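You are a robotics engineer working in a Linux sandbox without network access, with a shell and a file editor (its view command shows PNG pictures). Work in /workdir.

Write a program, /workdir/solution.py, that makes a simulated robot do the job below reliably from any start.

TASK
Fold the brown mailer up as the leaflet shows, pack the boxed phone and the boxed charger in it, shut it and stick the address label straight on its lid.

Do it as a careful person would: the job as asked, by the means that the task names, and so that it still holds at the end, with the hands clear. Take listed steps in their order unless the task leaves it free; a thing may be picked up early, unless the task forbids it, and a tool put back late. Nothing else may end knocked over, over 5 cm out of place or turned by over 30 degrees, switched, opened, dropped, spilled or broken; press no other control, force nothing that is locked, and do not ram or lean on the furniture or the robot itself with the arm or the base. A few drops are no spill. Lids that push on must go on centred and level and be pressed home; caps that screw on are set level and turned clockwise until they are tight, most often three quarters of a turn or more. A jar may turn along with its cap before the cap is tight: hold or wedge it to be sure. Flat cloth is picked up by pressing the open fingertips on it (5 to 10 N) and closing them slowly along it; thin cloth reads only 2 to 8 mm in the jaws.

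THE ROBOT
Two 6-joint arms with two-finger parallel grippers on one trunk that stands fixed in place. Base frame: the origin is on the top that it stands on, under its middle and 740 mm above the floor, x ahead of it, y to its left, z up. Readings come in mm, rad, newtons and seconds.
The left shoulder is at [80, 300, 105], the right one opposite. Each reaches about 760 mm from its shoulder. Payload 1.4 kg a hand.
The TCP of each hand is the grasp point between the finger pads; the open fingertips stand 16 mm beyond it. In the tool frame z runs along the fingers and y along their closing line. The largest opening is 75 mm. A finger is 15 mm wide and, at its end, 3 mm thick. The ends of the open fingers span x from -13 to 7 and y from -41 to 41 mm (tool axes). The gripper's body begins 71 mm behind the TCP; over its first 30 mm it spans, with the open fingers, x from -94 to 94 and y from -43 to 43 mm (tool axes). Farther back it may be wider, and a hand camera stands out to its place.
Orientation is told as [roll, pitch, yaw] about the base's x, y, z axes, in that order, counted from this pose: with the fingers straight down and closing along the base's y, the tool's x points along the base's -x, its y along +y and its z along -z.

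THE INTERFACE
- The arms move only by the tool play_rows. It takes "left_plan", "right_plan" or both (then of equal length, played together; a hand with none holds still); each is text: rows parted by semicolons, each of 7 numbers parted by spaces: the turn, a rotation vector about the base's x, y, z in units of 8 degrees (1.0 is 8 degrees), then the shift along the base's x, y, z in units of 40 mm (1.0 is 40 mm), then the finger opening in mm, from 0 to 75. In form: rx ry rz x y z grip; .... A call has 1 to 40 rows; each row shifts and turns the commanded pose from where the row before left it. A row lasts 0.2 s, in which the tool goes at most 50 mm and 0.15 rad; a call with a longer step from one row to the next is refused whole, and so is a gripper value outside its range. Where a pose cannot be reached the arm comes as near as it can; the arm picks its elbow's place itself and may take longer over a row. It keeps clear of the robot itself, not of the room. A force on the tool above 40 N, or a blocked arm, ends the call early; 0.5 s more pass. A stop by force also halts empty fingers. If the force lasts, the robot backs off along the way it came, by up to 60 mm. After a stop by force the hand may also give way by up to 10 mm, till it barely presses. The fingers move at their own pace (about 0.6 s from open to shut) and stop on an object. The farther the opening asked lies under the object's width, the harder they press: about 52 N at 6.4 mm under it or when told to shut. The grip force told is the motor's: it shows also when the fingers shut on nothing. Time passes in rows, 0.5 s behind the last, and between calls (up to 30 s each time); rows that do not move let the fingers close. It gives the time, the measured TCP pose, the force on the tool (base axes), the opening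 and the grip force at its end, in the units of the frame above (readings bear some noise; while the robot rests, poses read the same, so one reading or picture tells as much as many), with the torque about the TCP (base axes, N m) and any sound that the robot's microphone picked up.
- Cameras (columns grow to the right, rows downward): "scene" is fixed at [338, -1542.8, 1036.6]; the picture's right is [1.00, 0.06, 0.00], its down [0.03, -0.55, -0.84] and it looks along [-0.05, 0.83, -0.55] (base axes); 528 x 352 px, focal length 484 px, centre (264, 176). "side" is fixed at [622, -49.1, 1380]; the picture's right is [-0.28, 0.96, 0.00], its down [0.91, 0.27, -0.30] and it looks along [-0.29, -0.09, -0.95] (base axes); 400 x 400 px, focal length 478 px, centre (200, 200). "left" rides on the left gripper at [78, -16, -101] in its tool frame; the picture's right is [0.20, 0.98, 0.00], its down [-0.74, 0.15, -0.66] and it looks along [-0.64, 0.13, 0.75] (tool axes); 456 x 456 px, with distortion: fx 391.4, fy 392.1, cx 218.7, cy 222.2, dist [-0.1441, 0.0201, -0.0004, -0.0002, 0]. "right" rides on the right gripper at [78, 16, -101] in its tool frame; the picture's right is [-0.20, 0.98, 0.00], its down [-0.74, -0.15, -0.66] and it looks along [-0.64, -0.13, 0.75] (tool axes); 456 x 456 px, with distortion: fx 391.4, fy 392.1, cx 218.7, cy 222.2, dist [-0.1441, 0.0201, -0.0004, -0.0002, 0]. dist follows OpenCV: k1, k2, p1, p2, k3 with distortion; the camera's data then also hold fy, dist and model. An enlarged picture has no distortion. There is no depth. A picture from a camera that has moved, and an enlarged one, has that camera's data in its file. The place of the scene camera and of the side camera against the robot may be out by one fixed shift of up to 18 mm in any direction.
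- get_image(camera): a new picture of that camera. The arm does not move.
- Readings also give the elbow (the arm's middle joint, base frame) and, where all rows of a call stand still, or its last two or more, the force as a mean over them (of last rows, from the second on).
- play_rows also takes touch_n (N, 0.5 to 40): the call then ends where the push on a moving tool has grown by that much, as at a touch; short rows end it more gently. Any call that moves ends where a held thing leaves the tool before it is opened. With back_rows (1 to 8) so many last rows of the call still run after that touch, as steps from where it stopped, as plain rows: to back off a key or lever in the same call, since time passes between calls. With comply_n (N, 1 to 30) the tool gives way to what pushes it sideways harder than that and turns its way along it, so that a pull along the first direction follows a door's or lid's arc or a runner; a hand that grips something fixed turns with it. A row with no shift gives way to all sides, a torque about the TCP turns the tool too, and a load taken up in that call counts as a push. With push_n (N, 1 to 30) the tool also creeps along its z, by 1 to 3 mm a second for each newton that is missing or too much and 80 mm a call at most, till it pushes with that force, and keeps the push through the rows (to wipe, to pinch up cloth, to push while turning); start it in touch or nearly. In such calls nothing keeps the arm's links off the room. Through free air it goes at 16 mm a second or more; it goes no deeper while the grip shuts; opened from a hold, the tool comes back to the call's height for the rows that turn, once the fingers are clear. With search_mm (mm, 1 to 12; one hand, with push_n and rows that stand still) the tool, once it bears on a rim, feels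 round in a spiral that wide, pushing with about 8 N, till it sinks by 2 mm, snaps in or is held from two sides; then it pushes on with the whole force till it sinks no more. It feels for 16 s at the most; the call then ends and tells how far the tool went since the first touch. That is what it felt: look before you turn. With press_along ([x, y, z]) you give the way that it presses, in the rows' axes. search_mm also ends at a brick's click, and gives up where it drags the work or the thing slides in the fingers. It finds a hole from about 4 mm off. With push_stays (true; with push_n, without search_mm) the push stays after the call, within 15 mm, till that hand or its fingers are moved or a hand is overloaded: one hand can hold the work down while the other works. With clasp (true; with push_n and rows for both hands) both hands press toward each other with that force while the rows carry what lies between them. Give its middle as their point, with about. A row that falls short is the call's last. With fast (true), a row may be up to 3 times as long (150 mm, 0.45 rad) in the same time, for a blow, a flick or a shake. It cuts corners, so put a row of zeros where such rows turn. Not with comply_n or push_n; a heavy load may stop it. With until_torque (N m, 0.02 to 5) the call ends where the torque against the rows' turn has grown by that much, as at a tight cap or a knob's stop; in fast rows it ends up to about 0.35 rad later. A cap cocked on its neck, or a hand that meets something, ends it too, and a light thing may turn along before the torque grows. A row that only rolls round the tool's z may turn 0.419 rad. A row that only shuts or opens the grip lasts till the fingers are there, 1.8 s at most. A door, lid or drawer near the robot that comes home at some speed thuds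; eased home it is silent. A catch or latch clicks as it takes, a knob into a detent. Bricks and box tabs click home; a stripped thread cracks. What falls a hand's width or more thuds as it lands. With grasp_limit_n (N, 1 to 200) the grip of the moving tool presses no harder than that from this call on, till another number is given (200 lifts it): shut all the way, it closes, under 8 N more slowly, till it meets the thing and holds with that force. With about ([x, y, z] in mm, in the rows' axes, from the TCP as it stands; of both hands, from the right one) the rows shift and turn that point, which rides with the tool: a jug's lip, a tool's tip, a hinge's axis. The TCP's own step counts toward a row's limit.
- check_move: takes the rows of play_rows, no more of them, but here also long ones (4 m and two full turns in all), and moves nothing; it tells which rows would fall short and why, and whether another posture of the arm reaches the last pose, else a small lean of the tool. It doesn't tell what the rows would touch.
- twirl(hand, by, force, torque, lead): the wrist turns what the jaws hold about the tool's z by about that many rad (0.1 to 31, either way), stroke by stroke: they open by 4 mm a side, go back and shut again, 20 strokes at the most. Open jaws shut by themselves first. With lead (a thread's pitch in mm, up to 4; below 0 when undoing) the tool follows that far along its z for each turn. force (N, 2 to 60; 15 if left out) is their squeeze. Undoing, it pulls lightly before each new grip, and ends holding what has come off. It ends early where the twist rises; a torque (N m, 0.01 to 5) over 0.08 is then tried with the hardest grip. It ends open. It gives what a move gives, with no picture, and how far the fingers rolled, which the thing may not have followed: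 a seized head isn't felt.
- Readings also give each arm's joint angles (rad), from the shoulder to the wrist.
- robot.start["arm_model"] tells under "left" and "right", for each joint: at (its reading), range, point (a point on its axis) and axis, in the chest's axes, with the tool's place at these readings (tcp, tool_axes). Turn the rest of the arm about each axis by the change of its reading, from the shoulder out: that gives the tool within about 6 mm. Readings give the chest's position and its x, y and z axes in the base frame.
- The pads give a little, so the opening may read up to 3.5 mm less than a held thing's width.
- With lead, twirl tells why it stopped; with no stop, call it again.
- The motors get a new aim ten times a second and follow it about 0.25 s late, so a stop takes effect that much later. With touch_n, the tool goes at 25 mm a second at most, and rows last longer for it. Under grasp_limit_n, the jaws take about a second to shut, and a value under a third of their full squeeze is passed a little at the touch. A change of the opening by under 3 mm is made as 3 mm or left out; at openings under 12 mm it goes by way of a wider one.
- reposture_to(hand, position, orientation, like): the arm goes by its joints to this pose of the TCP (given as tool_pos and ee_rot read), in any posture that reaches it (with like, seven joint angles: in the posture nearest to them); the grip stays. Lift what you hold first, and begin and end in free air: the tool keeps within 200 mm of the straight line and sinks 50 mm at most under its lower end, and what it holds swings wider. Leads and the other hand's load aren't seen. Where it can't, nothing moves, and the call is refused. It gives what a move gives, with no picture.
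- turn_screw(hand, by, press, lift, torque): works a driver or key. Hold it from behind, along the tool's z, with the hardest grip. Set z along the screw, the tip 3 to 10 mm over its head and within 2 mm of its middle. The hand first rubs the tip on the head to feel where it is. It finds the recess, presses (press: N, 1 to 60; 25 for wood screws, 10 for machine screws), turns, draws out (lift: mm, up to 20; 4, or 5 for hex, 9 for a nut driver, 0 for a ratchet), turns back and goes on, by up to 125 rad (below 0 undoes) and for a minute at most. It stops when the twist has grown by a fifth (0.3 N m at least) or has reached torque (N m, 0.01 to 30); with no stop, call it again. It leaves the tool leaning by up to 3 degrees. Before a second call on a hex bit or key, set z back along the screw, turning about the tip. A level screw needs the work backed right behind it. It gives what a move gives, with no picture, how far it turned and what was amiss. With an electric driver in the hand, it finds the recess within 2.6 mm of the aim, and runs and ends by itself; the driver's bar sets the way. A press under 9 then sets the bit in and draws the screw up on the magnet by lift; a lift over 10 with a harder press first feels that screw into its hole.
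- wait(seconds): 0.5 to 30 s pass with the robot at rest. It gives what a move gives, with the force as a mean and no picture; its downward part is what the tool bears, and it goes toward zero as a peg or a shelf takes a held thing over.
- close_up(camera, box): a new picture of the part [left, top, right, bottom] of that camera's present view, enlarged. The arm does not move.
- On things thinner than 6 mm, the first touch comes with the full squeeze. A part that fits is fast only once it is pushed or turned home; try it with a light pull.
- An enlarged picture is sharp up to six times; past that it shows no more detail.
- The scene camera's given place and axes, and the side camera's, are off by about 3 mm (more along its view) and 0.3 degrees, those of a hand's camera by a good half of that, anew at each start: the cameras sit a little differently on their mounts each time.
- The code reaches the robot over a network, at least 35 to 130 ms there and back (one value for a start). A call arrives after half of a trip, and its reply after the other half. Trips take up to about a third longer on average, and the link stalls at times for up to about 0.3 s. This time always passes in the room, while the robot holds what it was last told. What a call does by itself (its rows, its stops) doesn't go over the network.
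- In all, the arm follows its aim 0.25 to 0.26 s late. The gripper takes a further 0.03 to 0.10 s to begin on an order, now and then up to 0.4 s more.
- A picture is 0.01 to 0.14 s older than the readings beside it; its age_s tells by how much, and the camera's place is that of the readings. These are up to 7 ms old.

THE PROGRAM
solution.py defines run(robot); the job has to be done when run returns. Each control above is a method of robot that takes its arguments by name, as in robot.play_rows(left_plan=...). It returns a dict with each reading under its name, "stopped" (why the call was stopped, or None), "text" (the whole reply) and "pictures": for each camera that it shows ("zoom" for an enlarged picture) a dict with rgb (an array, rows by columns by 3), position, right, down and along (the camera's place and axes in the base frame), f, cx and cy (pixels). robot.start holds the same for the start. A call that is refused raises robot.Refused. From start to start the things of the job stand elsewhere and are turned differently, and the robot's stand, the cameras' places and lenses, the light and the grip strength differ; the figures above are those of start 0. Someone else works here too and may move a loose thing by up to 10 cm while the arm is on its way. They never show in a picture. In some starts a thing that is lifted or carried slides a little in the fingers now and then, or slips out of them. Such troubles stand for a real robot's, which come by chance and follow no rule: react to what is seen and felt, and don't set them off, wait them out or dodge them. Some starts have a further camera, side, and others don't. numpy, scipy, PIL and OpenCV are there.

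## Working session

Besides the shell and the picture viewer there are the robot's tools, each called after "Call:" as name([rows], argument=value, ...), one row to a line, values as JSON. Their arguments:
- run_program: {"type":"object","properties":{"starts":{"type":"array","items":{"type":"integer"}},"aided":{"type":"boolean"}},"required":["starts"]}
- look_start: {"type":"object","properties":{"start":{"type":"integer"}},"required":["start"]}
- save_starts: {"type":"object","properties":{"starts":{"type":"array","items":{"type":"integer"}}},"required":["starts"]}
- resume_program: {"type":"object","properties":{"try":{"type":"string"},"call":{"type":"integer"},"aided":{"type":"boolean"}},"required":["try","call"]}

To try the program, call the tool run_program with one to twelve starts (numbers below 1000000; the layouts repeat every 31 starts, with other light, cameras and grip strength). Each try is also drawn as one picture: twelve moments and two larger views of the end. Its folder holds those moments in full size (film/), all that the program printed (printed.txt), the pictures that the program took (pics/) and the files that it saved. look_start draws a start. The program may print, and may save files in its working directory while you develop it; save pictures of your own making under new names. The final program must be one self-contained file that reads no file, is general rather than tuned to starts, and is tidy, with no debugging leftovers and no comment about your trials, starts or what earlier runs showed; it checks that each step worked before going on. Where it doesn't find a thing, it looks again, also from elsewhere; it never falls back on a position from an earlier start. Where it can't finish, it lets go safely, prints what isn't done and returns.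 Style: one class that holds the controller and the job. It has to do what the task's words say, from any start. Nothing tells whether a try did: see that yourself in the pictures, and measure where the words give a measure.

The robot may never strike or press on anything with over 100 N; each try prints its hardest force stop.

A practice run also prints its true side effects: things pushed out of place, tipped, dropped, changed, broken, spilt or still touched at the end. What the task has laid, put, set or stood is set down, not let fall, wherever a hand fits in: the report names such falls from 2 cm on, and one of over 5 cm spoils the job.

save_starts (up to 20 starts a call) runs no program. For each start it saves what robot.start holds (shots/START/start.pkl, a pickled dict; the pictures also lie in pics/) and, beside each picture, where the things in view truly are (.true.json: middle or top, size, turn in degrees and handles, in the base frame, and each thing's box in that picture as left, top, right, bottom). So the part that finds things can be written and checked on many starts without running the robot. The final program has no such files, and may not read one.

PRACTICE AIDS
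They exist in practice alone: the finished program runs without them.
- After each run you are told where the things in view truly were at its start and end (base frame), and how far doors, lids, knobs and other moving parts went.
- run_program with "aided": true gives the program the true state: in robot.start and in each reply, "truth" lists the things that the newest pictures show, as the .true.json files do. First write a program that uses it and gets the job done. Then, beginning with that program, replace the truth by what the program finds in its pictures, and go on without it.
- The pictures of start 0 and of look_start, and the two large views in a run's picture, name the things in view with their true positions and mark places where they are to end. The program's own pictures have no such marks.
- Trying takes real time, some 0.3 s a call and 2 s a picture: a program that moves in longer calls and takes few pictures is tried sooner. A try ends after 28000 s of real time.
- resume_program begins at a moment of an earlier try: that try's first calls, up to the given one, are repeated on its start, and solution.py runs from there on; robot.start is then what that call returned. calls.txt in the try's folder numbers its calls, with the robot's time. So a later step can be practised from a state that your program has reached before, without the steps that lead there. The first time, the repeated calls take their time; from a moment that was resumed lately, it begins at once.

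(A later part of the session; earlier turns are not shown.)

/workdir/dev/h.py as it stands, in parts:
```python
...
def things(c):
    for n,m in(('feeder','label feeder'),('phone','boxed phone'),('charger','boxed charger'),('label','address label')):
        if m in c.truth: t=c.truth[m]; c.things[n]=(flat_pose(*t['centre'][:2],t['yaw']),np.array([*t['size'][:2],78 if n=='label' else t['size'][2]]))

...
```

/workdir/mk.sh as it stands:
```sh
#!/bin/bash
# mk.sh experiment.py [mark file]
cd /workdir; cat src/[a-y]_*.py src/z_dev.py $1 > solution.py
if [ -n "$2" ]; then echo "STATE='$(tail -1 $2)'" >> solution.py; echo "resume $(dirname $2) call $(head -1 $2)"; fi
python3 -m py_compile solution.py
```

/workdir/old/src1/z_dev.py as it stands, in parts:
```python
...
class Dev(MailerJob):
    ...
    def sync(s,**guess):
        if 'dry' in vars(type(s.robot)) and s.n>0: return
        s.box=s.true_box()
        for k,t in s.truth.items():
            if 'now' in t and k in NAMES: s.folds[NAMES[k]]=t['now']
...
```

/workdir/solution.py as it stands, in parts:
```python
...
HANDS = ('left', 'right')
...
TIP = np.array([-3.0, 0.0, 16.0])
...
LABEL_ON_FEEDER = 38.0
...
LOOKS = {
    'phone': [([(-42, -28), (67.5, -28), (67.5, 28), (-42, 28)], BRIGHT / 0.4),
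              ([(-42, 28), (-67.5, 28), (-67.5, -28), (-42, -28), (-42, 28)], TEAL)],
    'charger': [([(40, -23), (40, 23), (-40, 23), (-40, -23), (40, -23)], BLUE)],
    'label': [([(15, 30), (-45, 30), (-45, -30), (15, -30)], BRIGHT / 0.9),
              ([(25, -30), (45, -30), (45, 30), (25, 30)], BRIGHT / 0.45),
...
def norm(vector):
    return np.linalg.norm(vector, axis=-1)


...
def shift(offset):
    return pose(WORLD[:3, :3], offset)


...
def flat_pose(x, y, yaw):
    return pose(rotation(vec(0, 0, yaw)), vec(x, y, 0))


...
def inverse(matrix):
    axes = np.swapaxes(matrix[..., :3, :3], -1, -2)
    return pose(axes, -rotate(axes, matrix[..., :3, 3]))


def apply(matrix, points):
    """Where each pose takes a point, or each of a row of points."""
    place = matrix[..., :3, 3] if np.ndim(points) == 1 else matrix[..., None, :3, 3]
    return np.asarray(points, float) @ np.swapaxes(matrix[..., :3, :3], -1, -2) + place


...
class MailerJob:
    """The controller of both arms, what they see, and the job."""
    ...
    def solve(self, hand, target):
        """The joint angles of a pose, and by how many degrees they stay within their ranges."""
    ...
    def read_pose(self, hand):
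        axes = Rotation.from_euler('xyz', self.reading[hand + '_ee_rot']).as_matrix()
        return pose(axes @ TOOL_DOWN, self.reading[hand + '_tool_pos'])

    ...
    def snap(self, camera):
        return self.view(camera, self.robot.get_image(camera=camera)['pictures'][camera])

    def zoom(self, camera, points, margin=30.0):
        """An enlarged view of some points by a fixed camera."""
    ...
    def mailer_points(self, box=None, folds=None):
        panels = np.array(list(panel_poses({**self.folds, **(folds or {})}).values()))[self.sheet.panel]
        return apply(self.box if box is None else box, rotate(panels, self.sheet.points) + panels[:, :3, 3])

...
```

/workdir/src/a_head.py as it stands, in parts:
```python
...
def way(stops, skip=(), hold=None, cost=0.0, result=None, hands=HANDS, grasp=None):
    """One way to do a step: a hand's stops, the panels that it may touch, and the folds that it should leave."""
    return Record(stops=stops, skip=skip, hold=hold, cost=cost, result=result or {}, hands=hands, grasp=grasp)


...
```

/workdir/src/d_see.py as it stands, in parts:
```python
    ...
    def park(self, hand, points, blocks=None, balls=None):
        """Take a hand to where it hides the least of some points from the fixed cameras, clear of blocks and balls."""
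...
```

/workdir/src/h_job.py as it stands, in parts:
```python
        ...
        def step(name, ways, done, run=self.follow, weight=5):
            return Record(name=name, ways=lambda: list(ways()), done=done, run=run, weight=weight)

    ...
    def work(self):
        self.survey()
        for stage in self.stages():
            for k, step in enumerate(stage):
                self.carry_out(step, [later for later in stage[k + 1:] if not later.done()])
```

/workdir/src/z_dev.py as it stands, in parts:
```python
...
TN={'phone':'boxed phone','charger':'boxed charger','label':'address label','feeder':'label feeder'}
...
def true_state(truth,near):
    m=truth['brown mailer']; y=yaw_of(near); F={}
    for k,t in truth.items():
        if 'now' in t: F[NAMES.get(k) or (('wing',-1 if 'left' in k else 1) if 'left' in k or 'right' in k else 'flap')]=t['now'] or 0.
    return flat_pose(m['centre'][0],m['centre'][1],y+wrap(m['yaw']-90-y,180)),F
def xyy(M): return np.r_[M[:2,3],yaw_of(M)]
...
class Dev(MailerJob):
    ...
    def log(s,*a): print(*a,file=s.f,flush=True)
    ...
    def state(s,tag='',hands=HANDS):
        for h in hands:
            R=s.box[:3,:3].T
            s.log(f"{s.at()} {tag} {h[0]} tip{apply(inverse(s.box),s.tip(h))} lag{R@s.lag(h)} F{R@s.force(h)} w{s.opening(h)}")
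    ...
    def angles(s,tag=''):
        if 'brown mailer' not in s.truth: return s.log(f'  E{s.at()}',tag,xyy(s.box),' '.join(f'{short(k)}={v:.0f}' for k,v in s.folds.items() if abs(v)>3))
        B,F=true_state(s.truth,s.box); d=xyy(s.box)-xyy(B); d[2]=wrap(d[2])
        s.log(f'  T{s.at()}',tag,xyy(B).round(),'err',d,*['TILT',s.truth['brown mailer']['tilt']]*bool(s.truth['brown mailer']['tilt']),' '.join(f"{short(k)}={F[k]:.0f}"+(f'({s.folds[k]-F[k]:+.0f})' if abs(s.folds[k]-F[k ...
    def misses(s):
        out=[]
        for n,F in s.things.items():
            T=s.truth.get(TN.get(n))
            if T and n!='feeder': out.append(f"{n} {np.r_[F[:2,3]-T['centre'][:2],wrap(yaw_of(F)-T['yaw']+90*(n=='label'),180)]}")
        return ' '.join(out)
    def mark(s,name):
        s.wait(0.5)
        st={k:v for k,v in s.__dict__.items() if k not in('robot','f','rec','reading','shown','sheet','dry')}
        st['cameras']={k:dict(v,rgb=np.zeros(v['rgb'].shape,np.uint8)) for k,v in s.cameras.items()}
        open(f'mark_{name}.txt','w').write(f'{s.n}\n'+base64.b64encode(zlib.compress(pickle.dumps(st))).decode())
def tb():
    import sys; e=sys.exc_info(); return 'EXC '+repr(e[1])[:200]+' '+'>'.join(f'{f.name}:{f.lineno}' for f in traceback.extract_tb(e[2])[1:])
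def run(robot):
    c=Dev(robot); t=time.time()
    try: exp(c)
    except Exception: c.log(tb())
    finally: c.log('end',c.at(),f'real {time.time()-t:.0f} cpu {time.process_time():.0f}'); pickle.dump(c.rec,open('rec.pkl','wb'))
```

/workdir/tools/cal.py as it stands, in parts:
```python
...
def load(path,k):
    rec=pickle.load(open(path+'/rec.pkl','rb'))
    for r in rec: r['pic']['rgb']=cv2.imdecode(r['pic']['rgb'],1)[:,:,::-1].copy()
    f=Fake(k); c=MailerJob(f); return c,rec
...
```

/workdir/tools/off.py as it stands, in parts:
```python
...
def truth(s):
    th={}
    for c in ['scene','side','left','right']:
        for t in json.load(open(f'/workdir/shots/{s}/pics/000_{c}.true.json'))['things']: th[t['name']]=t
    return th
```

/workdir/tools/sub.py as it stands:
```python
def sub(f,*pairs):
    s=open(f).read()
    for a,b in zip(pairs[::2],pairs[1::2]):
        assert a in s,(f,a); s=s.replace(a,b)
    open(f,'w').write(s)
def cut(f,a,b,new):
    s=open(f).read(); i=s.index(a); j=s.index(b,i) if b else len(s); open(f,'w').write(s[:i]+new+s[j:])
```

```bash
cd /workdir && export OMP_NUM_THREADS=1; cat > src/e_look.py <<'E'

    def look(self):
        points = self.mailer_points()[::6]
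        for hand in HANDS:
            self.park(hand, points)
        views = [self.zoom(camera, points) for camera in self.fixed_cameras]

    def look_at(self, name, hand):
        views = [self.snap(hand)]
E
python3 - <<'E'
import sys; sys.path.insert(0,'tools')
from sub import *
sub('src/z_dev.py',"def tb():",'''    def sync(s,things=()):
        s.box,F=true_state(s.truth,s.box); s.folds.update(F)
        for n in things:
            x=s.truth.get(TN[n])
            if x: s.things[n]=flat_pose(*x['centre'][:2],x['yaw']-90*(n=='label')+90*(n!='label' and x['size'][1]>x['size'][0]))
            if n=='label': s.things['feeder']=s.things['label']@shift((-LABEL_ON_FEEDER,0,0))
    def survey(s):
        if s.box is not None: return
        MailerJob.survey(s); s.angles('survey'); s.log('  edge',round(s.edge),'wall',round(s.wall),s.misses())
        if CHEAT: s.sync(LOOKS)
    def look(s):
        MailerJob.look(s); s.angles()
        if CHEAT: s.sync()
    def look_at(s,name,hand):
        MailerJob.look_at(s,name,hand); s.log('  at',s.misses())
        if CHEAT: s.sync([name])
    def carry(s,hand,grip,boxes):
        s.log(s.at(),'carry',hand[0],apply(grip,TIP).round(),'to',xyy(boxes[-1]).round()); return MailerJob.carry(s,hand,grip,boxes)
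    def follow(s,task):
        H=task.hold; s.log(s.at(),'do',task.hand[0],f'cost {task.cost:.1f}/{task.way.cost:.1f}',*([] if H is None else ['hold',apply(inverse(task.box)@H,TIP).round()]))
        for k,at in enumerate(task.way.stops):
            if (at.firm or at.then) and PEEK:
                def then(task,old=at.then,k=k):
                    if old: old(task)
                    s.zoom('side',s.mailer_points()[::6]); s.state(f'  stop{k}',[task.hand]); s.angles()
                task.way.stops[k]=Record(**dict(vars(at),then=then))
        MailerJob.follow(s,task)
    def carry_out(s,step,later):
        if step.done(): return
        s.k=getattr(s,'k',0)+1; s.mark(f'{s.k:02}'); s.log(f'== {s.k}',step.name,s.at())
        if s.k>LAST: raise KeyboardInterrupt
        MailerJob.carry_out(s,step,later)
CHEAT=True; PEEK=False; LAST=99
def exp(c): c.work()
def tb():''',"    except Exception: c.log(tb())","    except BaseException: c.log(tb())","        s.wait(0.5)\n        st=","        s.wait(0.5)\n        st=")
E
echo "LAST=4" > dev/y3.py; ./mk.sh dev/y3.py; cat > tools/dry.py <<'E'
# dry run of solution.py on a perfect, contact-free robot with a perfect job: python3 tools/dry.py START
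import sys,os,pickle,json,numpy as np
k=int(sys.argv[1]); G={}; os.makedirs('/tmp/dry',exist_ok=True); os.chdir('/tmp/dry'); exec(open('/workdir/solution.py').read(),G)
from scipy.spatial.transform import Rotation as Rot
WALL={0:632,4:728,6:780,13:636,19:540,21:648,30:572,7:480}
class Robot:
    dry=1
    class Refused(Exception): pass
    def __init__(s):
        s.start=pickle.load(open(f'/workdir/shots/{k}/start.pkl','rb')); th={}
        for c in ['scene','side','left','right']:
            for t in json.load(open(f'/workdir/shots/{k}/pics/000_{c}.true.json'))['things']: th[t['name']]=t
        s.j=G['MailerJob'](s); s.P={h:s.j.read_pose(h) for h in G['HANDS']}; s.r=dict(s.start,text=''); s.start['truth']=list(th.values())
    def upd(s):
        for h,P in s.P.items():
            q=s.j.solve(h,P)[0]; s.r[h+'_joint angles']=np.insert(q,2,0); s.r[h+'_tool_pos']=P[:3,3].copy(); s.r[h+'_ee_rot']=Rot.from_matrix(P[:3,:3]@G['TOOL_DOWN']).as_euler('xyz')
    def play_rows(s,left_plan=None,right_plan=None,**kw):
        s.r=dict(s.r)
        for h,p in(('left',left_plan),('right',right_plan)):
            for row in (p.split(';') if p else []):
                v=np.array(row.split(),float); assert np.linalg.norm(v[:3])*8<8.6 and np.linalg.norm(v[3:6])<1.25 and 0<=v[6]<=75,row
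                s.P[h]=G['pose'](G['rotation'](v[:3]*8)@s.P[h][:3,:3],s.P[h][:3,3]+v[3:6]*40); s.r[h+'_gripper_width']=v[6]+5*(v[6] in(40,50))
        s.r['time']+=0.5+0.2*len((left_plan or right_plan).split(';')); s.upd(); return s.r
    def wait(s,seconds): s.r['time']+=seconds; return s.r
    def close_up(s,camera,box): return dict(s.r,pictures={'zoom':s.start['pictures'][camera]})
    def get_image(s,camera): return dict(s.r,pictures={camera:s.start['pictures'][camera]})
D=G['Dev']
def survey(s):
    m=s.truth['brown mailer']; s.box=G['flat_pose'](*m['centre'][:2],G['wrap'](m['yaw']-90,180)); s.sync(G['LOOKS']); s.edge={6:365,15:365,13:398}.get(k,410); s.wall=WALL.get(k,436); G['CHEAT']=False; s.truth={}; G['LAST']=99
    s.robot.r.start['truth']=[]; s.robot.r.r.pop('truth',None)
def look(s):
    for h in G['HANDS']: s.park(h,s.mailer_points()[::6])
D.survey=survey; D.look=look; D.look_at=lambda *a:None; D.mark=lambda *a:None
G['run'](Robot())
print(''.join(l for l in open('log.txt') if not l.startswith(('  T#','MARK'))))
E
time python3 tools/dry.py 1
```

```text
== 1 raise the front wall #0 0s
#0 0s carry r [-40.   0.   8.] to [ 308. -226.   31.]
#9 25s do l cost 1.0/0.8 hold [-20. -22.   7.]
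== 2 raise the back wall #18 53s
#18 53s carry r [ 80. -55.  36.] to [ 323. -256. -109.]
#26 80s do l cost 0.8/0.8 hold [28. -0.  7.]
== 3 crease the front wall #42 139s
#42 139s do r cost 0.9/0.0 hold [-14. -25.   7.]
== 4 fold an ear in #55 185s
#55 185s carry r [ 65. -55.  36.] to [353. -46. -39.]
#62 203s do l cost 4.0/1.0 hold [ 10. -55.   7.]
== 5 fold an ear in #73 243s
#73 243s do l cost 3.8/1.0 hold [ 10. -55.   7.]
== 6 roll a side wall in #84 282s
#84 282s do l cost 2.6/1.0 hold [ 10. -40.   7.]
== 7 fold an ear in #115 342s
#115 342s carry r [ 65. -55.  36.] to [ 353. -106.   21.]
#122 361s do r cost 3.2/1.0 hold [10. 40.  7.]
== 8 fold an ear in #133 401s
#133 401s do r cost 3.9/1.0 hold [10. 55.  7.]
== 9 roll a side wall in #144 442s
#144 442s do r cost 2.6/1.0 hold [10. 40.  7.]
== 10 fold the flap #175 503s
#175 503s do l cost 0.1/0.0 hold [ 20. -47.   7.]
== 11 fold a wing #184 547s
#184 547s carry r [65. 55. 36.] to [ 308. -106.  161.]
#191 566s do r cost 0.8/0.0 hold [ 15. -40.   7.]
== 12 fold a wing #202 601s
#202 601s do l cost 0.4/0.0 hold [15. 40.  7.]
== 13 pack the phone #212 636s
#212 636s carry r [65. 55. 36.] to [ 323. -106. -129.]
#219 656s carry r [ 65. -55.  36.] to [353. -76. -49.]
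#232 684s do r cost 0.0/0.0
== 14 pack the charger #238 699s
#243 709s do r cost 0.0/0.0
== 15 shut the lid #249 723s
#249 723s do r cost 2.5/1.0 hold [-70.  -0.  36.]
== 16 stick the label on #267 778s
#272 792s do r cost 0.1/0.0 hold [-18.  28.  70.]
end #286 826s real 30 cpu 30

real	0m30.514s
user	0m29.478s
sys	0m1.002s
```

```bash
cd /workdir && echo "PEEK=True" > dev/y3.py; ./mk.sh dev/y3.py
```

```text
(no output)
```

Call:
run_program(starts=[0,1,5], aided=true)

```text
start 0: the program ran to its end; ended at 0 s after 0 calls; force stops 0; side effects: none; picture: runs/064_start0/film.png
truly, at the start (base frame, mm): brown mailer middle [233.0, -131.0, 2.0], turned 70.0 degrees; boxed phone middle [309.0, -468.0, 9.0], turned 90.0 degrees; brown mailer inside top [229.0, -130.0, 3.0], turned 70.0 degrees; boxed charger middle [186.0, -474.0, 10.0], turned -100.0 degrees; address label middle [240.0, 216.0, 75.0], turned 83.0 degrees; brown mailer left front ear middle [278.0, -291.0, 2.0], turned to -0.0 degrees (shut 90.0, open 0.0); brown mailer front wall middle [325.0, -164.0, 2.0], turned to 0.0 degrees (shut 90.0, open 0.0); label feeder middle [202.0, 221.0, 38.0], turned 83.0 degrees; brown mailer left outer wall middle [185.0, -263.0, 2.0], turned to 0.0 degrees (shut 90.0, open 0.0); brown mailer left wall top middle [174.0, -296.0, 2.0], turned to 0.0 degrees (shut 90.0, open 0.0); brown mailer left inner wall middle [162.0, -328.0, 2.0], turned to 0.0 degrees (shut 90.0, open 0.0); brown mailer right inner wall middle [303.0, 66.0, 2.0], turned to 0.0 degrees (shut 90.0, open 0.0); brown mailer right front ear middle [369.0, -37.0, 2.0], turned to -0.0 degrees (shut 90.0, open 0.0); brown mailer right wall top middle [291.0,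 34.0, 2.0], turned to 0.0 degrees (shut 90.0, open 0.0); brown mailer left back ear middle [96.0, -225.0, 2.0], turned to 0.0 degrees (shut 90.0, open 0.0); brown mailer right outer wall middle [280.0, 1.0, 2.0], turned to 0.0 degrees (shut 90.0, open 0.0)
truly, at the end (base frame, mm): brown mailer middle [233.0, -131.0, 2.0], turned 70.0 degrees; boxed phone middle [309.0, -468.0, 9.0], turned 90.0 degrees; brown mailer inside top [229.0, -130.0, 3.0], turned 70.0 degrees; boxed charger middle [186.0, -474.0, 10.0], turned -100.0 degrees; address label middle [240.0, 216.0, 75.0], turned 83.0 degrees; brown mailer left front ear middle [278.0, -291.0, 2.0], turned to -0.0 degrees (shut 90.0, open 0.0); brown mailer front wall middle [325.0, -164.0, 2.0], turned to 0.0 degrees (shut 90.0, open 0.0); label feeder middle [202.0, 221.0, 38.0], turned 83.0 degrees; brown mailer left outer wall middle [185.0, -263.0, 2.0], turned to 0.0 degrees (shut 90.0, open 0.0); brown mailer left wall top middle [174.0, -296.0, 2.0], turned to 0.0 degrees (shut 90.0, open 0.0); brown mailer left inner wall middle [162.0, -328.0, 2.0], turned to 0.0 degrees (shut 90.0, open 0.0); brown mailer right inner wall middle [303.0, 66.0, 2.0], turned to 0.0 degrees (shut 90.0, open 0.0); brown mailer right front ear middle [369.0, -37.0, 2.0], turned to -0.0 degrees (shut 90.0, open 0.0); brown mailer right wall top middle [291.0, 34.0, 2.0], turned to 0.0 degrees (shut 90.0, open 0.0); brown mailer left back ear middle [96.0, -225.0, 2.0], turned to 0.0 degrees (shut 90.0, open 0.0); brown mailer right outer wall middle [280.0, 1.0, 2.0], turned to 0.0 degrees (shut 90.0, open 0.0)
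truly, parts that move: brown mailer left front ear turns from 90 (shut) to 0 (open) degrees: -0 at the start, -0 to -0 on the way, -0 at the end; brown mailer front wall turns from 90 (shut) to 0 (open) degrees: 0 at the start, 0 to 0 on the way, 0 at the end; brown mailer left outer wall turns from 90 (shut) to 0 (open) degrees: 0 at the start, 0 to 0 on the way, 0 at the end; brown mailer left wall top turns from 90 (shut) to 0 (open) degrees: 0 at the start, 0 to 0 on the way, 0 at the end; brown mailer left inner wall turns from 90 (shut) to 0 (open) degrees: 0 at the start, 0 to 0 on the way, 0 at the end; brown mailer right inner wall turns from 90 (shut) to 0 (open) degrees: 0 at the start, 0 to 0 on the way, 0 at the end; brown mailer right front ear turns from 90 (shut) to 0 (open) degrees: -0 at the start, -0 to -0 on the way, -0 at the end; brown mailer right wall top turns from 90 (shut) to 0 (open) degrees: 0 at the start, 0 to 0 on the way, 0 at the end

start 1: the program ran to its end; ended at 0 s after 0 calls; force stops 0; side effects: none; picture: runs/064_start1/film.png
truly, at the start (base frame, mm): brown mailer middle [293.0, -226.0, 2.0], turned 91.0 degrees; boxed phone middle [299.0, -630.0, 9.0], turned 112.0 degrees; brown mailer inside top [289.0, -226.0, 3.0], turned 91.0 degrees; boxed charger middle [157.0, -593.0, 10.0], turned 177.0 degrees; address label middle [287.0, 117.0, 75.0], turned 102.0 degrees; brown mailer left front ear middle [392.0, -358.0, 2.0], turned to -0.0 degrees (shut 90.0, open 0.0); brown mailer front wall middle [390.0, -224.0, 2.0], turned to 0.0 degrees (shut 90.0, open 0.0); brown mailer left outer wall middle [296.0, -366.0, 2.0], turned to -0.0 degrees (shut 90.0, open 0.0); brown mailer left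 wall top middle [297.0, -401.0, 2.0], turned to 0.0 degrees (shut 90.0, open 0.0); brown mailer left inner wall middle [297.0, -435.0, 2.0], turned to 0.0 degrees (shut 90.0, open 0.0); brown mailer right front ear middle [386.0, -89.0, 2.0], turned to 0.0 degrees (shut 90.0, open 0.0); brown mailer left back ear middle [199.0, -363.0, 2.0], turned to 0.0 degrees (shut 90.0, open 0.0); brown mailer back wall middle [194.0, -228.0, 2.0], turned to 0.0 degrees (shut 90.0, open 0.0); label feeder middle [250.0, 109.0, 38.0], turned 102.0 degrees; brown mailer right outer wall middle [289.0, -86.0, 2.0], turned to 0.0 degrees (shut 90.0, open 0.0); brown mailer right wall top middle [288.0, -51.0, 2.0], turned to 0.0 degrees (shut 90.0, open 0.0)
truly, at the end (base frame, mm): brown mailer middle [293.0, -226.0, 2.0], turned 91.0 degrees; boxed phone middle [299.0, -630.0, 9.0], turned 112.0 degrees; brown mailer inside top [289.0, -226.0, 3.0], turned 91.0 degrees; boxed charger middle [157.0, -593.0, 10.0], turned 177.0 degrees; address label middle [287.0, 117.0, 75.0], turned 102.0 degrees; brown mailer left front ear middle [392.0, -358.0, 2.0], turned to -0.0 degrees (shut 90.0, open 0.0); brown mailer front wall middle [390.0, -224.0, 2.0], turned to 0.0 degrees (shut 90.0, open 0.0); brown mailer left outer wall middle [296.0, -366.0, 2.0], turned to -0.0 degrees (shut 90.0, open 0.0); brown mailer left wall top middle [297.0, -401.0, 2.0], turned to 0.0 degrees (shut 90.0, open 0.0); brown mailer left inner wall middle [297.0, -435.0, 2.0], turned to 0.0 degrees (shut 90.0, open 0.0); brown mailer right front ear middle [386.0, -89.0, 2.0], turned to 0.0 degrees (shut 90.0, open 0.0); brown mailer left back ear middle [199.0, -363.0, 2.0], turned to 0.0 degrees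 (shut 90.0, open 0.0); brown mailer back wall middle [194.0, -228.0, 2.0], turned to 0.0 degrees (shut 90.0, open 0.0); label feeder middle [250.0, 109.0, 38.0], turned 102.0 degrees; brown mailer right outer wall middle [289.0, -86.0, 2.0], turned to 0.0 degrees (shut 90.0, open 0.0); brown mailer right wall top middle [288.0, -51.0, 2.0], turned to 0.0 degrees (shut 90.0, open 0.0)
truly, parts that move: brown mailer left front ear turns from 90 (shut) to 0 (open) degrees: -0 at the start, -0 to -0 on the way, -0 at the end; brown mailer front wall turns from 90 (shut) to 0 (open) degrees: 0 at the start, 0 to 0 on the way, 0 at the end; brown mailer left outer wall turns from 90 (shut) to 0 (open) degrees: -0 at the start, -0 to -0 on the way, -0 at the end; brown mailer left wall top turns from 90 (shut) to 0 (open) degrees: 0 at the start, 0 to 0 on the way, 0 at the end; brown mailer left inner wall turns from 90 (shut) to 0 (open) degrees: 0 at the start, 0 to 0 on the way, 0 at the end; brown mailer right front ear turns from 90 (shut) to 0 (open) degrees: 0 at the start, 0 to 0 on the way, 0 at the end; brown mailer left back ear turns from 90 (shut) to 0 (open) degrees: 0 at the start, 0 to 0 on the way, 0 at the end; brown mailer back wall turns from 90 (shut) to 0 (open) degrees: 0 at the start, 0 to 0 on the way, 0 at the end

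start 5: the program ran to its end; ended at 0 s after 0 calls; force stops 0; side effects: none; picture: runs/064_start5/film.png
truly, at the start (base frame, mm): brown mailer middle [312.0, -187.0, 2.0], turned 82.0 degrees; boxed phone middle [280.0, -626.0, 9.0], turned 62.0 degrees; brown mailer inside top [308.0, -186.0, 3.0], turned 82.0 degrees; boxed charger middle [134.0, -594.0, 10.0], turned 91.0 degrees; address label middle [258.0, 169.0, 75.0], turned 84.0 degrees; brown mailer left front ear middle [389.0, -334.0, 2.0], turned to 0.0 degrees (shut 90.0, open 0.0); brown mailer front wall middle [409.0, -201.0, 2.0], turned to 0.0 degrees (shut 90.0, open 0.0); brown mailer left outer wall middle [293.0, -326.0, 2.0], turned to 0.0 degrees (shut 90.0, open 0.0); brown mailer left wall top middle [288.0, -360.0, 2.0], turned to 0.0 degrees (shut 90.0, open 0.0); brown mailer left inner wall middle [283.0, -394.0, 2.0], turned to 0.0 degrees (shut 90.0, open 0.0); brown mailer left back ear middle [198.0, -307.0, 2.0], turned to 0.0 degrees (shut 90.0, open 0.0); label feeder middle [220.0, 173.0, 38.0], turned 84.0 degrees; brown mailer back wall middle [215.0, -173.0, 2.0], turned to -0.0 degrees (shut 90.0, open 0.0); brown mailer right front ear middle [427.0, -67.0, 2.0], turned to 0.0 degrees (shut 90.0, open 0.0); brown mailer right outer wall middle [332.0, -48.0, 2.0], turned to 0.0 degrees (shut 90.0, open 0.0); brown mailer right inner wall middle [341.0, 20.0, 2.0], turned to 0.0 degrees (shut 90.0, open 0.0)
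truly, at the end (base frame, mm): brown mailer middle [312.0, -187.0, 2.0], turned 82.0 degrees; boxed phone middle [280.0, -626.0, 9.0], turned 62.0 degrees; brown mailer inside top [308.0, -186.0, 3.0], turned 82.0 degrees; boxed charger middle [134.0, -594.0, 10.0], turned 91.0 degrees; address label middle [258.0, 169.0, 75.0], turned 84.0 degrees; brown mailer left front ear middle [389.0, -334.0, 2.0], turned to 0.0 degrees (shut 90.0, open 0.0); brown mailer front wall middle [409.0, -201.0, 2.0], turned to 0.0 degrees (shut 90.0, open 0.0); brown mailer left outer wall middle [293.0, -326.0, 2.0], turned to 0.0 degrees (shut 90.0, open 0.0); brown mailer left wall top middle [288.0, -360.0, 2.0], turned to 0.0 degrees (shut 90.0, open 0.0); brown mailer left inner wall middle [283.0, -394.0, 2.0], turned to 0.0 degrees (shut 90.0, open 0.0); brown mailer left back ear middle [198.0, -307.0, 2.0], turned to 0.0 degrees (shut 90.0, open 0.0); label feeder middle [220.0, 173.0, 38.0], turned 84.0 degrees; brown mailer back wall middle [215.0, -173.0, 2.0], turned to -0.0 degrees (shut 90.0, open 0.0); brown mailer right front ear middle [427.0, -67.0, 2.0], turned to 0.0 degrees (shut 90.0, open 0.0); brown mailer right outer wall middle [332.0, -48.0, 2.0], turned to 0.0 degrees (shut 90.0, open 0.0); brown mailer right inner wall middle [341.0, 20.0, 2.0], turned to 0.0 degrees (shut 90.0, open 0.0)
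truly, parts that move: brown mailer left front ear turns from 90 (shut) to 0 (open) degrees: 0 at the start, 0 to 0 on the way, 0 at the end; brown mailer front wall turns from 90 (shut) to 0 (open) degrees: 0 at the start, 0 to 0 on the way, 0 at the end; brown mailer left outer wall turns from 90 (shut) to 0 (open) degrees: 0 at the start, 0 to 0 on the way, 0 at the end; brown mailer left wall top turns from 90 (shut) to 0 (open) degrees: 0 at the start, 0 to 0 on the way, 0 at the end; brown mailer left inner wall turns from 90 (shut) to 0 (open) degrees: 0 at the start, 0 to 0 on the way, 0 at the end; brown mailer left back ear turns from 90 (shut) to 0 (open) degrees: 0 at the start, 0 to 0 on the way, 0 at the end; brown mailer back wall turns from 90 (shut) to 0 (open) degrees: -0 at the start, -0 to -0 on the way, -0 at the end; brown mailer right front ear turns from 90 (shut) to 0 (open) degrees: 0 at the start, 0 to 0 on the way, 0 at the end
```

```bash
cd /workdir && cat runs/064_start0/log.txt; grep -n "def park" -A16 src/d_see.py | head -0; grep -n "def survey" -A22 solution.py | sed -n 1,12p
```

```text
EXC RuntimeError('the left arm finds no free way') exp:1609>work:1514>survey:1584>survey:928>park:697>travel:635>require:300
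end #0 0s real 7 cpu 5
921:    def survey(self):
922-        """Find the blank, learn the arms' and the cameras' errors from it, and find the table's edge and the things."""
923-        views = [self.view(camera, picture) for camera, picture in self.cameras.items()]
924-        require(any(self.find_blank(view) for view in views if view.camera not in HANDS), 'the mailer was not found')
925-        points = self.mailer_points()[::6]
926-        self.find_table(views)
927-        for hand in HANDS:
928-            self.park(hand, points)
929-        close = [self.zoom(camera, points) for camera in self.fixed_cameras]
930-        for hand in HANDS:
931-            for viewpoint in self.viewpoints(hand, points, 8):
932-                self.travel(hand, viewpoint, 0)
```

```bash
cd /workdir && ls && wc -l src/* && cat mk.sh && cat src/a_head.py
```

```text
__pycache__
dev
mk.sh
old
pics
runs
sh.sh
shots
show.sh
solution.py
src
start0
tools
view
  323 src/a_head.py
  200 src/b_arm.py
  116 src/c_plan.py
  184 src/d_see.py
  119 src/e_find.py
    9 src/e_look.py
  237 src/f_place.py
  182 src/g_fold.py
  147 src/h_job.py
   99 src/z_dev.py
 1616 total
#!/bin/bash
# mk.sh experiment.py [mark file]
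cd /workdir; cat src/[a-y]_*.py src/z_dev.py $1 > solution.py
if [ -n "$2" ]; then echo "STATE='$(tail -1 $2)'" >> solution.py; echo "resume $(dirname $2) call $(head -1 $2)"; fi
python3 -m py_compile solution.py
"""Folds a roll-end mailer, packs a phone and a charger in it, shuts it and labels it.

Lengths are in mm and angles in degrees; joint angles alone are in radians. Poses are 4 x 4 matrices, and most
functions also take arrays of them. The mailer's frame has its origin under the middle of its floor, X toward the
front wall and Z up. A side of the mailer is named by the sign of its Y.
"""
import re
from functools import partial
from itertools import groupby, product
from types import SimpleNamespace as Record

import cv2
import numpy as np
from scipy.optimize import least_squares
from scipy.sparse import csr_matrix
from scipy.sparse.csgraph import dijkstra
from scipy.spatial import cKDTree
from scipy.spatial.transform import Rotation

HANDS = ('left', 'right')
OTHER = {'left': 'right', 'right': 'left'}
OUTWARD = {'left': 1, 'right': -1}
SIDES = (1, -1)
JOINTS = [0, 1, 3, 4, 5, 6]
TOOL_DOWN = np.diag([-1.0, 1.0, -1.0])
WORLD = np.eye(4)
TIP = np.array([-3.0, 0.0, 16.0])
SAG_PER_NM = np.array([0.0, 0.1, 0.13, 0.42, 0.55, 0.0])
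BASE_LEAN = np.array([0.0, -0.85, 0.0, 4.2, 0.0, 2.4])
# How far the joints' zeros, and the turn and place of an arm's base or of a camera, may be from what the robot tells.
DOUBTS = {'joints': (0.3, 0.4, 0.6, 2.3, 1.2, 2.3), 'base': (0.1, 0.1, 0.01, 1.2, 1.2, 1.2),
          'hand camera': (0.2, 0.2, 0.2, 1.7, 1.7, 1.7), 'fixed camera': (0.3, 0.3, 0.3, 12, 12, 12)}
GIVE_PER_N = 0.3
# Costs of a way to do a step: one that is taken without a search for a better place, and one that is never taken.
GOOD, HOPELESS = 7.0, 40.0

# The hand as balls (x, y, z, radius) in the tool's frame: one shut finger, from its tip back, and the rest.
FINGER = np.array([(1, 2, 12, 4), (-2, 3, -2, 7), (0, 6, -18, 8), (-24, 5, -18, 6), (-2, 10, -36, 10),
                   (-24, 10, -36, 10), (-44, 8, -36, 8), (-6, 14, -58, 13), (-32, 14, -58, 13), (-58, 14, -60, 13),
                   (-84, 14, -64, 12)], float)
PALM = np.array([(x, y, -83, 13) for x in (-5, -44, -83) for y in (-31, 0, 31)]
                + [(-44, 0, z, 30) for z in (-115, -145, -175)]
                + [(-82, 0, -110, 16), (15, 0, -120, 8), (45, 0, -118, 10)], float)
HAND_CAMERA = (83.0, 16.0, -112.0, 18.0)

SIZES = {'phone': (135.0, 56.0, 18.0), 'charger': (80.0, 46.0, 20.0), 'feeder': (118.0, 120.0, 75.0),
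         'label': (90.0, 60.0, 75.0)}
LABEL_ON_FEEDER = 38.0

CARD = 3.0
# Each panel: parent, a point of its crease, the axis that folds it inward, and its outline in the flat blank.
PANELS = {
    'floor': (None, None, None, [(66.4, 108.2), (-66.4, 108.2), (-66.4, -108.2), (66.4, -108.2)]),
    'front': ('floor', (66.4, 0), (0, -1), [(66.4, -105), (129.3, -105), (129.3, -11), (119, -4), (119, 4),
                                            (129.3, 11), (129.3, 105), (66.4, 105)]),
    'back': ('floor', (-66.4, 0), (0, 1), [(-66.4, 105), (-129.3, 105), (-129.3, -105), (-66.4, -105)]),
    'lid': ('back', (-129.3, 0), (0, 1), [(-129.3, 97), (-259, 97), (-259, -97), (-129.3, -97)]),
    'flap': ('lid', (-259, 0), (0, 1), [(-259, 92.5), (-296, 92.5), (-310, 86), (-315.7, 72),
                                        (-315.7, -72), (-310, -86), (-296, -92.5), (-259, -92.5)]),
}
EAR = [(69.3, 104.8), (127, 104.8), (125, 141.7), (111.3, 167), (69.3, 167)]
INNER_END = [(60.7, 238.5), (47, 238.5), (46, 241.5), (24, 241.5), (23, 238.5)]
for sign in SIDES:
    PANELS.update({(part, sign): (parent, (0, sign * crease), (sign, 0), [(x, sign * y) for x, y in outline][::sign])
                   for part, parent, crease, outline in (
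        ('front ear', 'front', 104.8, EAR),
        ('back ear', 'back', 104.8, [(-x, y) for x, y in EAR[::-1]]),
        ('wing', 'lid', 96.4, [(-132.4, 96.4), (-134, 105), (-138, 114.6), (-146, 124), (-157, 133),
                               (-186, 150.7), (-233, 150.7), (-252, 96.4)]),
        ('outer', 'floor', 108.2, [(67.9, 108.2), (67.9, 171.2), (-67.9, 171.2), (-67.9, 108.2)]),
        ('rim', ('outer', sign), 171.2, [(63.6, 171.2), (63.6, 178), (-63.6, 178), (-63.6, 171.2)]),
        ('inner', ('rim', sign), 178.0, [(63.6, 178), *INNER_END, *[(-x, y) for x, y in INNER_END[::-1]],
                                         (-63.6, 178)]))})
HINGES = list(PANELS)[1:]
WALLS = {1: 'front', -1: 'back'}
LID = ['lid', 'flap', ('wing', 1), ('wing', -1)]

# Steps of colour across an edge, as weights of the logarithms of red, green and blue that make them about one.
BRIGHT = np.full(3, 1 / 3)
BROWN = np.array([1.5, -1.0, -0.5]) / 0.2
TEAL = np.array([-1.0, 1.0, 0.0]) / 0.3
BLUE = np.array([-1.0, 0.0, 1.0]) / 0.6
CREAM = BRIGHT / 0.6 + np.array([0.5, 0.5, -1.0]) / 0.25
# The top of each thing: lines with its inside to their left, and the step of colour across them.
LOOKS = {
    'phone': [([(-42, -28), (67.5, -28), (67.5, 28), (-42, 28)], BRIGHT / 0.4),
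              ([(-42, 28), (-67.5, 28), (-67.5, -28), (-42, -28), (-42, 28)], TEAL)],
    'charger': [([(40, -23), (40, 23), (-40, 23), (-40, -23), (40, -23)], BLUE)],
    'label': [([(15, 30), (-45, 30), (-45, -30), (15, -30)], BRIGHT / 0.9),
              ([(25, -30), (45, -30), (45, 30), (25, 30)], BRIGHT / 0.45),
              ([(0, 60), (-97, 60), (-97, -60), (0, -60)], -BRIGHT / 0.6)]}


def vec(*values):
    return np.stack(np.broadcast_arrays(*values), -1).astype(float)


def norm(vector):
    return np.linalg.norm(vector, axis=-1)


def unit(vector):
    return np.asarray(vector, float) / np.maximum(norm(vector), 1e-9)[..., None]


def sin(degrees):
    return np.sin(np.radians(degrees))


def cos(degrees):
    return np.cos(np.radians(degrees))


def wrap(degrees, period=360.0):
    return (degrees + period / 2) % period - period / 2


def bearing(vector):
    return np.degrees(np.arctan2(vector[..., 1], vector[..., 0]))


def short_of(values, least):
    return np.maximum(0, least - values)


def grid(*axes):
    """Every combination of the axes' values, one to a row."""
    return vec(*np.meshgrid(*axes, indexing='ij')).reshape(-1, len(axes))


def rotation(vector):
    """The rotation matrix of a rotation vector."""
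    vector = np.radians(vector)
    return Rotation.from_rotvec(vector.reshape(-1, 3)).as_matrix().reshape(*vector.shape, 3)


def rotation_vector(matrix):
    axes = matrix[..., :3, :3]
    return np.degrees(Rotation.from_matrix(axes.reshape(-1, 3, 3)).as_rotvec()).reshape(axes.shape[:-1])


def pose(axes, place=(0, 0, 0)):
    matrix = np.zeros(np.broadcast_shapes(np.shape(axes)[:-2], np.shape(place)[:-1]) + (4, 4))
    matrix[..., :3, :3], matrix[..., :3, 3], matrix[..., 3, 3] = axes, place, 1
    return matrix


def shift(offset):
    return pose(WORLD[:3, :3], offset)


def raised(matrix, height):
    return shift(vec(0, 0, height)) @ matrix


def rotate(matrix, vector):
    return (matrix[..., :3, :3] @ np.asarray(vector, float)[..., None])[..., 0]


def turn(vector, centre):
    """The motion that turns by a rotation vector about a point."""
    axes = rotation(vector)
    return pose(axes, centre - rotate(axes, centre))


def flat_pose(x, y, yaw):
    return pose(rotation(vec(0, 0, yaw)), vec(x, y, 0))


def yaw_of(matrix):
    return bearing(matrix[..., :2, 0])


def inverse(matrix):
    axes = np.swapaxes(matrix[..., :3, :3], -1, -2)
    return pose(axes, -rotate(axes, matrix[..., :3, 3]))


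def apply(matrix, points):
    """Where each pose takes a point, or each of a row of points."""
    place = matrix[..., :3, 3] if np.ndim(points) == 1 else matrix[..., None, :3, 3]
    return np.asarray(points, float) @ np.swapaxes(matrix[..., :3, :3], -1, -2) + place


def between(first, last, part):
    part = np.asarray(part, float)[..., None]
    axes = rotation(part * rotation_vector(last @ inverse(first))) @ first[:3, :3]
    return pose(axes, first[:3, 3] + part * (last - first)[:3, 3])


def tool_axes(camera, lean=0.0, roll=0.0):
    """Axes of a tool whose camera is at the given bearing.

    With lean the fingers point away from the camera's side, with roll they swing along their closing line.
    """
    return rotation(vec(0, 0, camera + 180)) @ rotation(vec(0, -lean, 0)) @ rotation(vec(roll, 0, 0)) @ TOOL_DOWN


def tip_pose(axes, place, point=TIP):
    """The pose of the TCP that puts a point of the tool at a place."""
    return pose(axes, place - rotate(axes, point))


def pitched_axes(side, lean, pitch):
    """Axes of a tool that closes along X with its camera to one side of the mailer, pitched to point toward -X."""
    return rotation(vec(0, pitch, 0)) @ tool_axes(90 * side, lean)


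def rolled_axes(end, lean, roll):
    """Axes of a tool that closes along Y with its camera to one end of the mailer, rolled to point toward -Y."""
    return rotation(vec(-roll, 0, 0)) @ tool_axes(90 - 90 * end, lean)


def axes_along(fingers, camera):
    return np.array([camera, np.cross(fingers, camera), fingers]).T


def wall_point(end, angle, radius, y, behind=0.0):
    """A point of the front or the back wall folded by an angle, or so far behind its outer face."""
    return vec(end * (66.4 + radius * cos(angle) + behind * sin(angle)), y,
               CARD / 2 + radius * sin(angle) - behind * cos(angle))


def lid_point(rise, short, y, above=CARD / 2):
    """A point over the lid, so far short of its end, when it rises at an angle from the upright back wall."""
    return vec(-66.4, y, 64.5) + rotate(rotation(vec(0, -rise, 0)), (129.7 - short, 0, above))


def backed(matrix, distance):
    return matrix @ shift((0, 0, -distance))


def panel_poses(folds):
    """The motions that take the panels from the flat blank to their folded places."""
    creases, axes = (np.array([(*PANELS[name][k], z) for name in HINGES]) for k, z in ((1, CARD / 2), (2, 0)))
    poses = {'floor': WORLD}
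    for name, fold in zip(HINGES, turn(axes * [[folds.get(name, 0.0)] for name in HINGES], creases)):
        poses[name] = poses[PANELS[name][0]] @ fold
    return poses


def block(frame, low, high):
    """An obstacle: the pose of a cuboid's middle, with its half sizes for a last row."""
    matrix = frame @ shift(np.add(low, high) / 2)
    matrix[..., 3, :3] = np.subtract(high, low) / 2
    return matrix


def gaps(balls, blocks):
    """The distance from each ball to the nearest block, below zero within it."""
    beyond = abs((balls[..., None, :, :3] - blocks[..., None, :3, 3]) @ blocks[..., :3, :3]) - blocks[..., 3:, :3]
    x, y, z = np.moveaxis(beyond, -1, 0)
    outside = np.sqrt(np.maximum(x, 0) ** 2 + np.maximum(y, 0) ** 2 + np.maximum(z, 0) ** 2)
    return (outside + np.minimum(np.maximum(np.maximum(x, y), z), 0)).min(-2) - balls[..., 3]


def apart(balls, others):
    """How far two sets of balls are from each other; the robot wants more room between the thick parts."""
    first, second = balls[..., :3], others[:, :3]
    squares = (first ** 2).sum(-1)[..., None] + (second ** 2).sum(-1) - 2 * first @ second.T
    radii = balls[..., 3:] + others[:, 3] + 22 * ((balls[..., 3:] > 15) & (others[:, 3] > 15))
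    return (np.sqrt(np.maximum(squares, 0)) - radii).min((-1, -2))


def stop(place, axes, give=(0, 0, 0), folds=None, opening=0.0, point=TIP, firm=0.0, then=None):
    """Where a point of the tool is to be in the mailer's frame, while the mailer has these folds.

    `give` holds the turns about the tool's own axes that count as little. A `firm` stop is made slowly, with the
    command up to that far ahead of the loaded tool. `then` is called with the task once the tool is there.
    """
    return Record(place=np.array(place, float), axes=axes, give=np.array(give, float), folds=folds or {},
                  opening=opening, point=np.array(point, float), firm=firm, then=then)


def astride(first, second, axes, **more):
    """A stop with a fingertip at each of two points, to which the tool tilts from its given axes."""
    span = second - first
    tilt = np.cross(unit(span * (1, 1, 0)), (0, 0, 1)) * bearing(vec(norm(span[:2]), span[2]))
    return stop((first + second) / 2, rotation(tilt) @ axes, (0, 12, 0), opening=min(75, norm(span)), **more)


def brace(spot, play=(20, 40), axes=None, force=21, skip=(), start=0):
    """How the other hand holds the mailer from a given stop on: within `play` of a spot, with one of some axes."""
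    if axes is None:
        axes = tool_axes(*grid(range(0, 360, 30), (0, 15, 30, 45), (-20, 0, 20)).T)
    return Record(spot=vec(*spot), play=vec(*play, 0), axes=axes, force=force, skip=skip, start=start)


def way(stops, skip=(), hold=None, cost=0.0, result=None, hands=HANDS, grasp=None):
    """One way to do a step: a hand's stops, the panels that it may touch, and the folds that it should leave."""
    return Record(stops=stops, skip=skip, hold=hold, cost=cost, result=result or {}, hands=hands, grasp=grasp)


def eye_of(picture):
    return pose(np.array([picture['right'], picture['down'], picture['along']]).T, picture['position'])


def require(condition, failure):
    if not condition:
        raise RuntimeError(failure)


def six_numbers(matrix):
    return np.r_[rotation_vector(matrix), matrix[:3, 3]]


def from_six(numbers):
    return pose(rotation(numbers[:3]), numbers[3:])


def along_lines(corners, spacing):
    """Evenly spaced points on a chain of lines, and the lines' directions there."""
    corners = vec(*np.transpose(corners), 0)
    pairs = [(a + (b - a) * (k + 0.5) / count, unit(b - a)) for a, b in zip(corners, corners[1:])
             for count in [int(round(norm(b - a) / spacing))] for k in range(count)]
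    return np.swapaxes(pairs, 0, 1)


def hidden(eye, rays, balls):
    """Whether each ray from an eye meets a ball."""
    distance = norm(balls[..., :3] - eye)
    width = np.where(distance > 1.5 * balls[..., 3], (balls[..., 3] + 5) / distance, 0)
    return (unit(balls[..., :3] - eye) @ unit(rays).T > np.sqrt(short_of(width ** 2, 1))[..., None]).any(-2)
```

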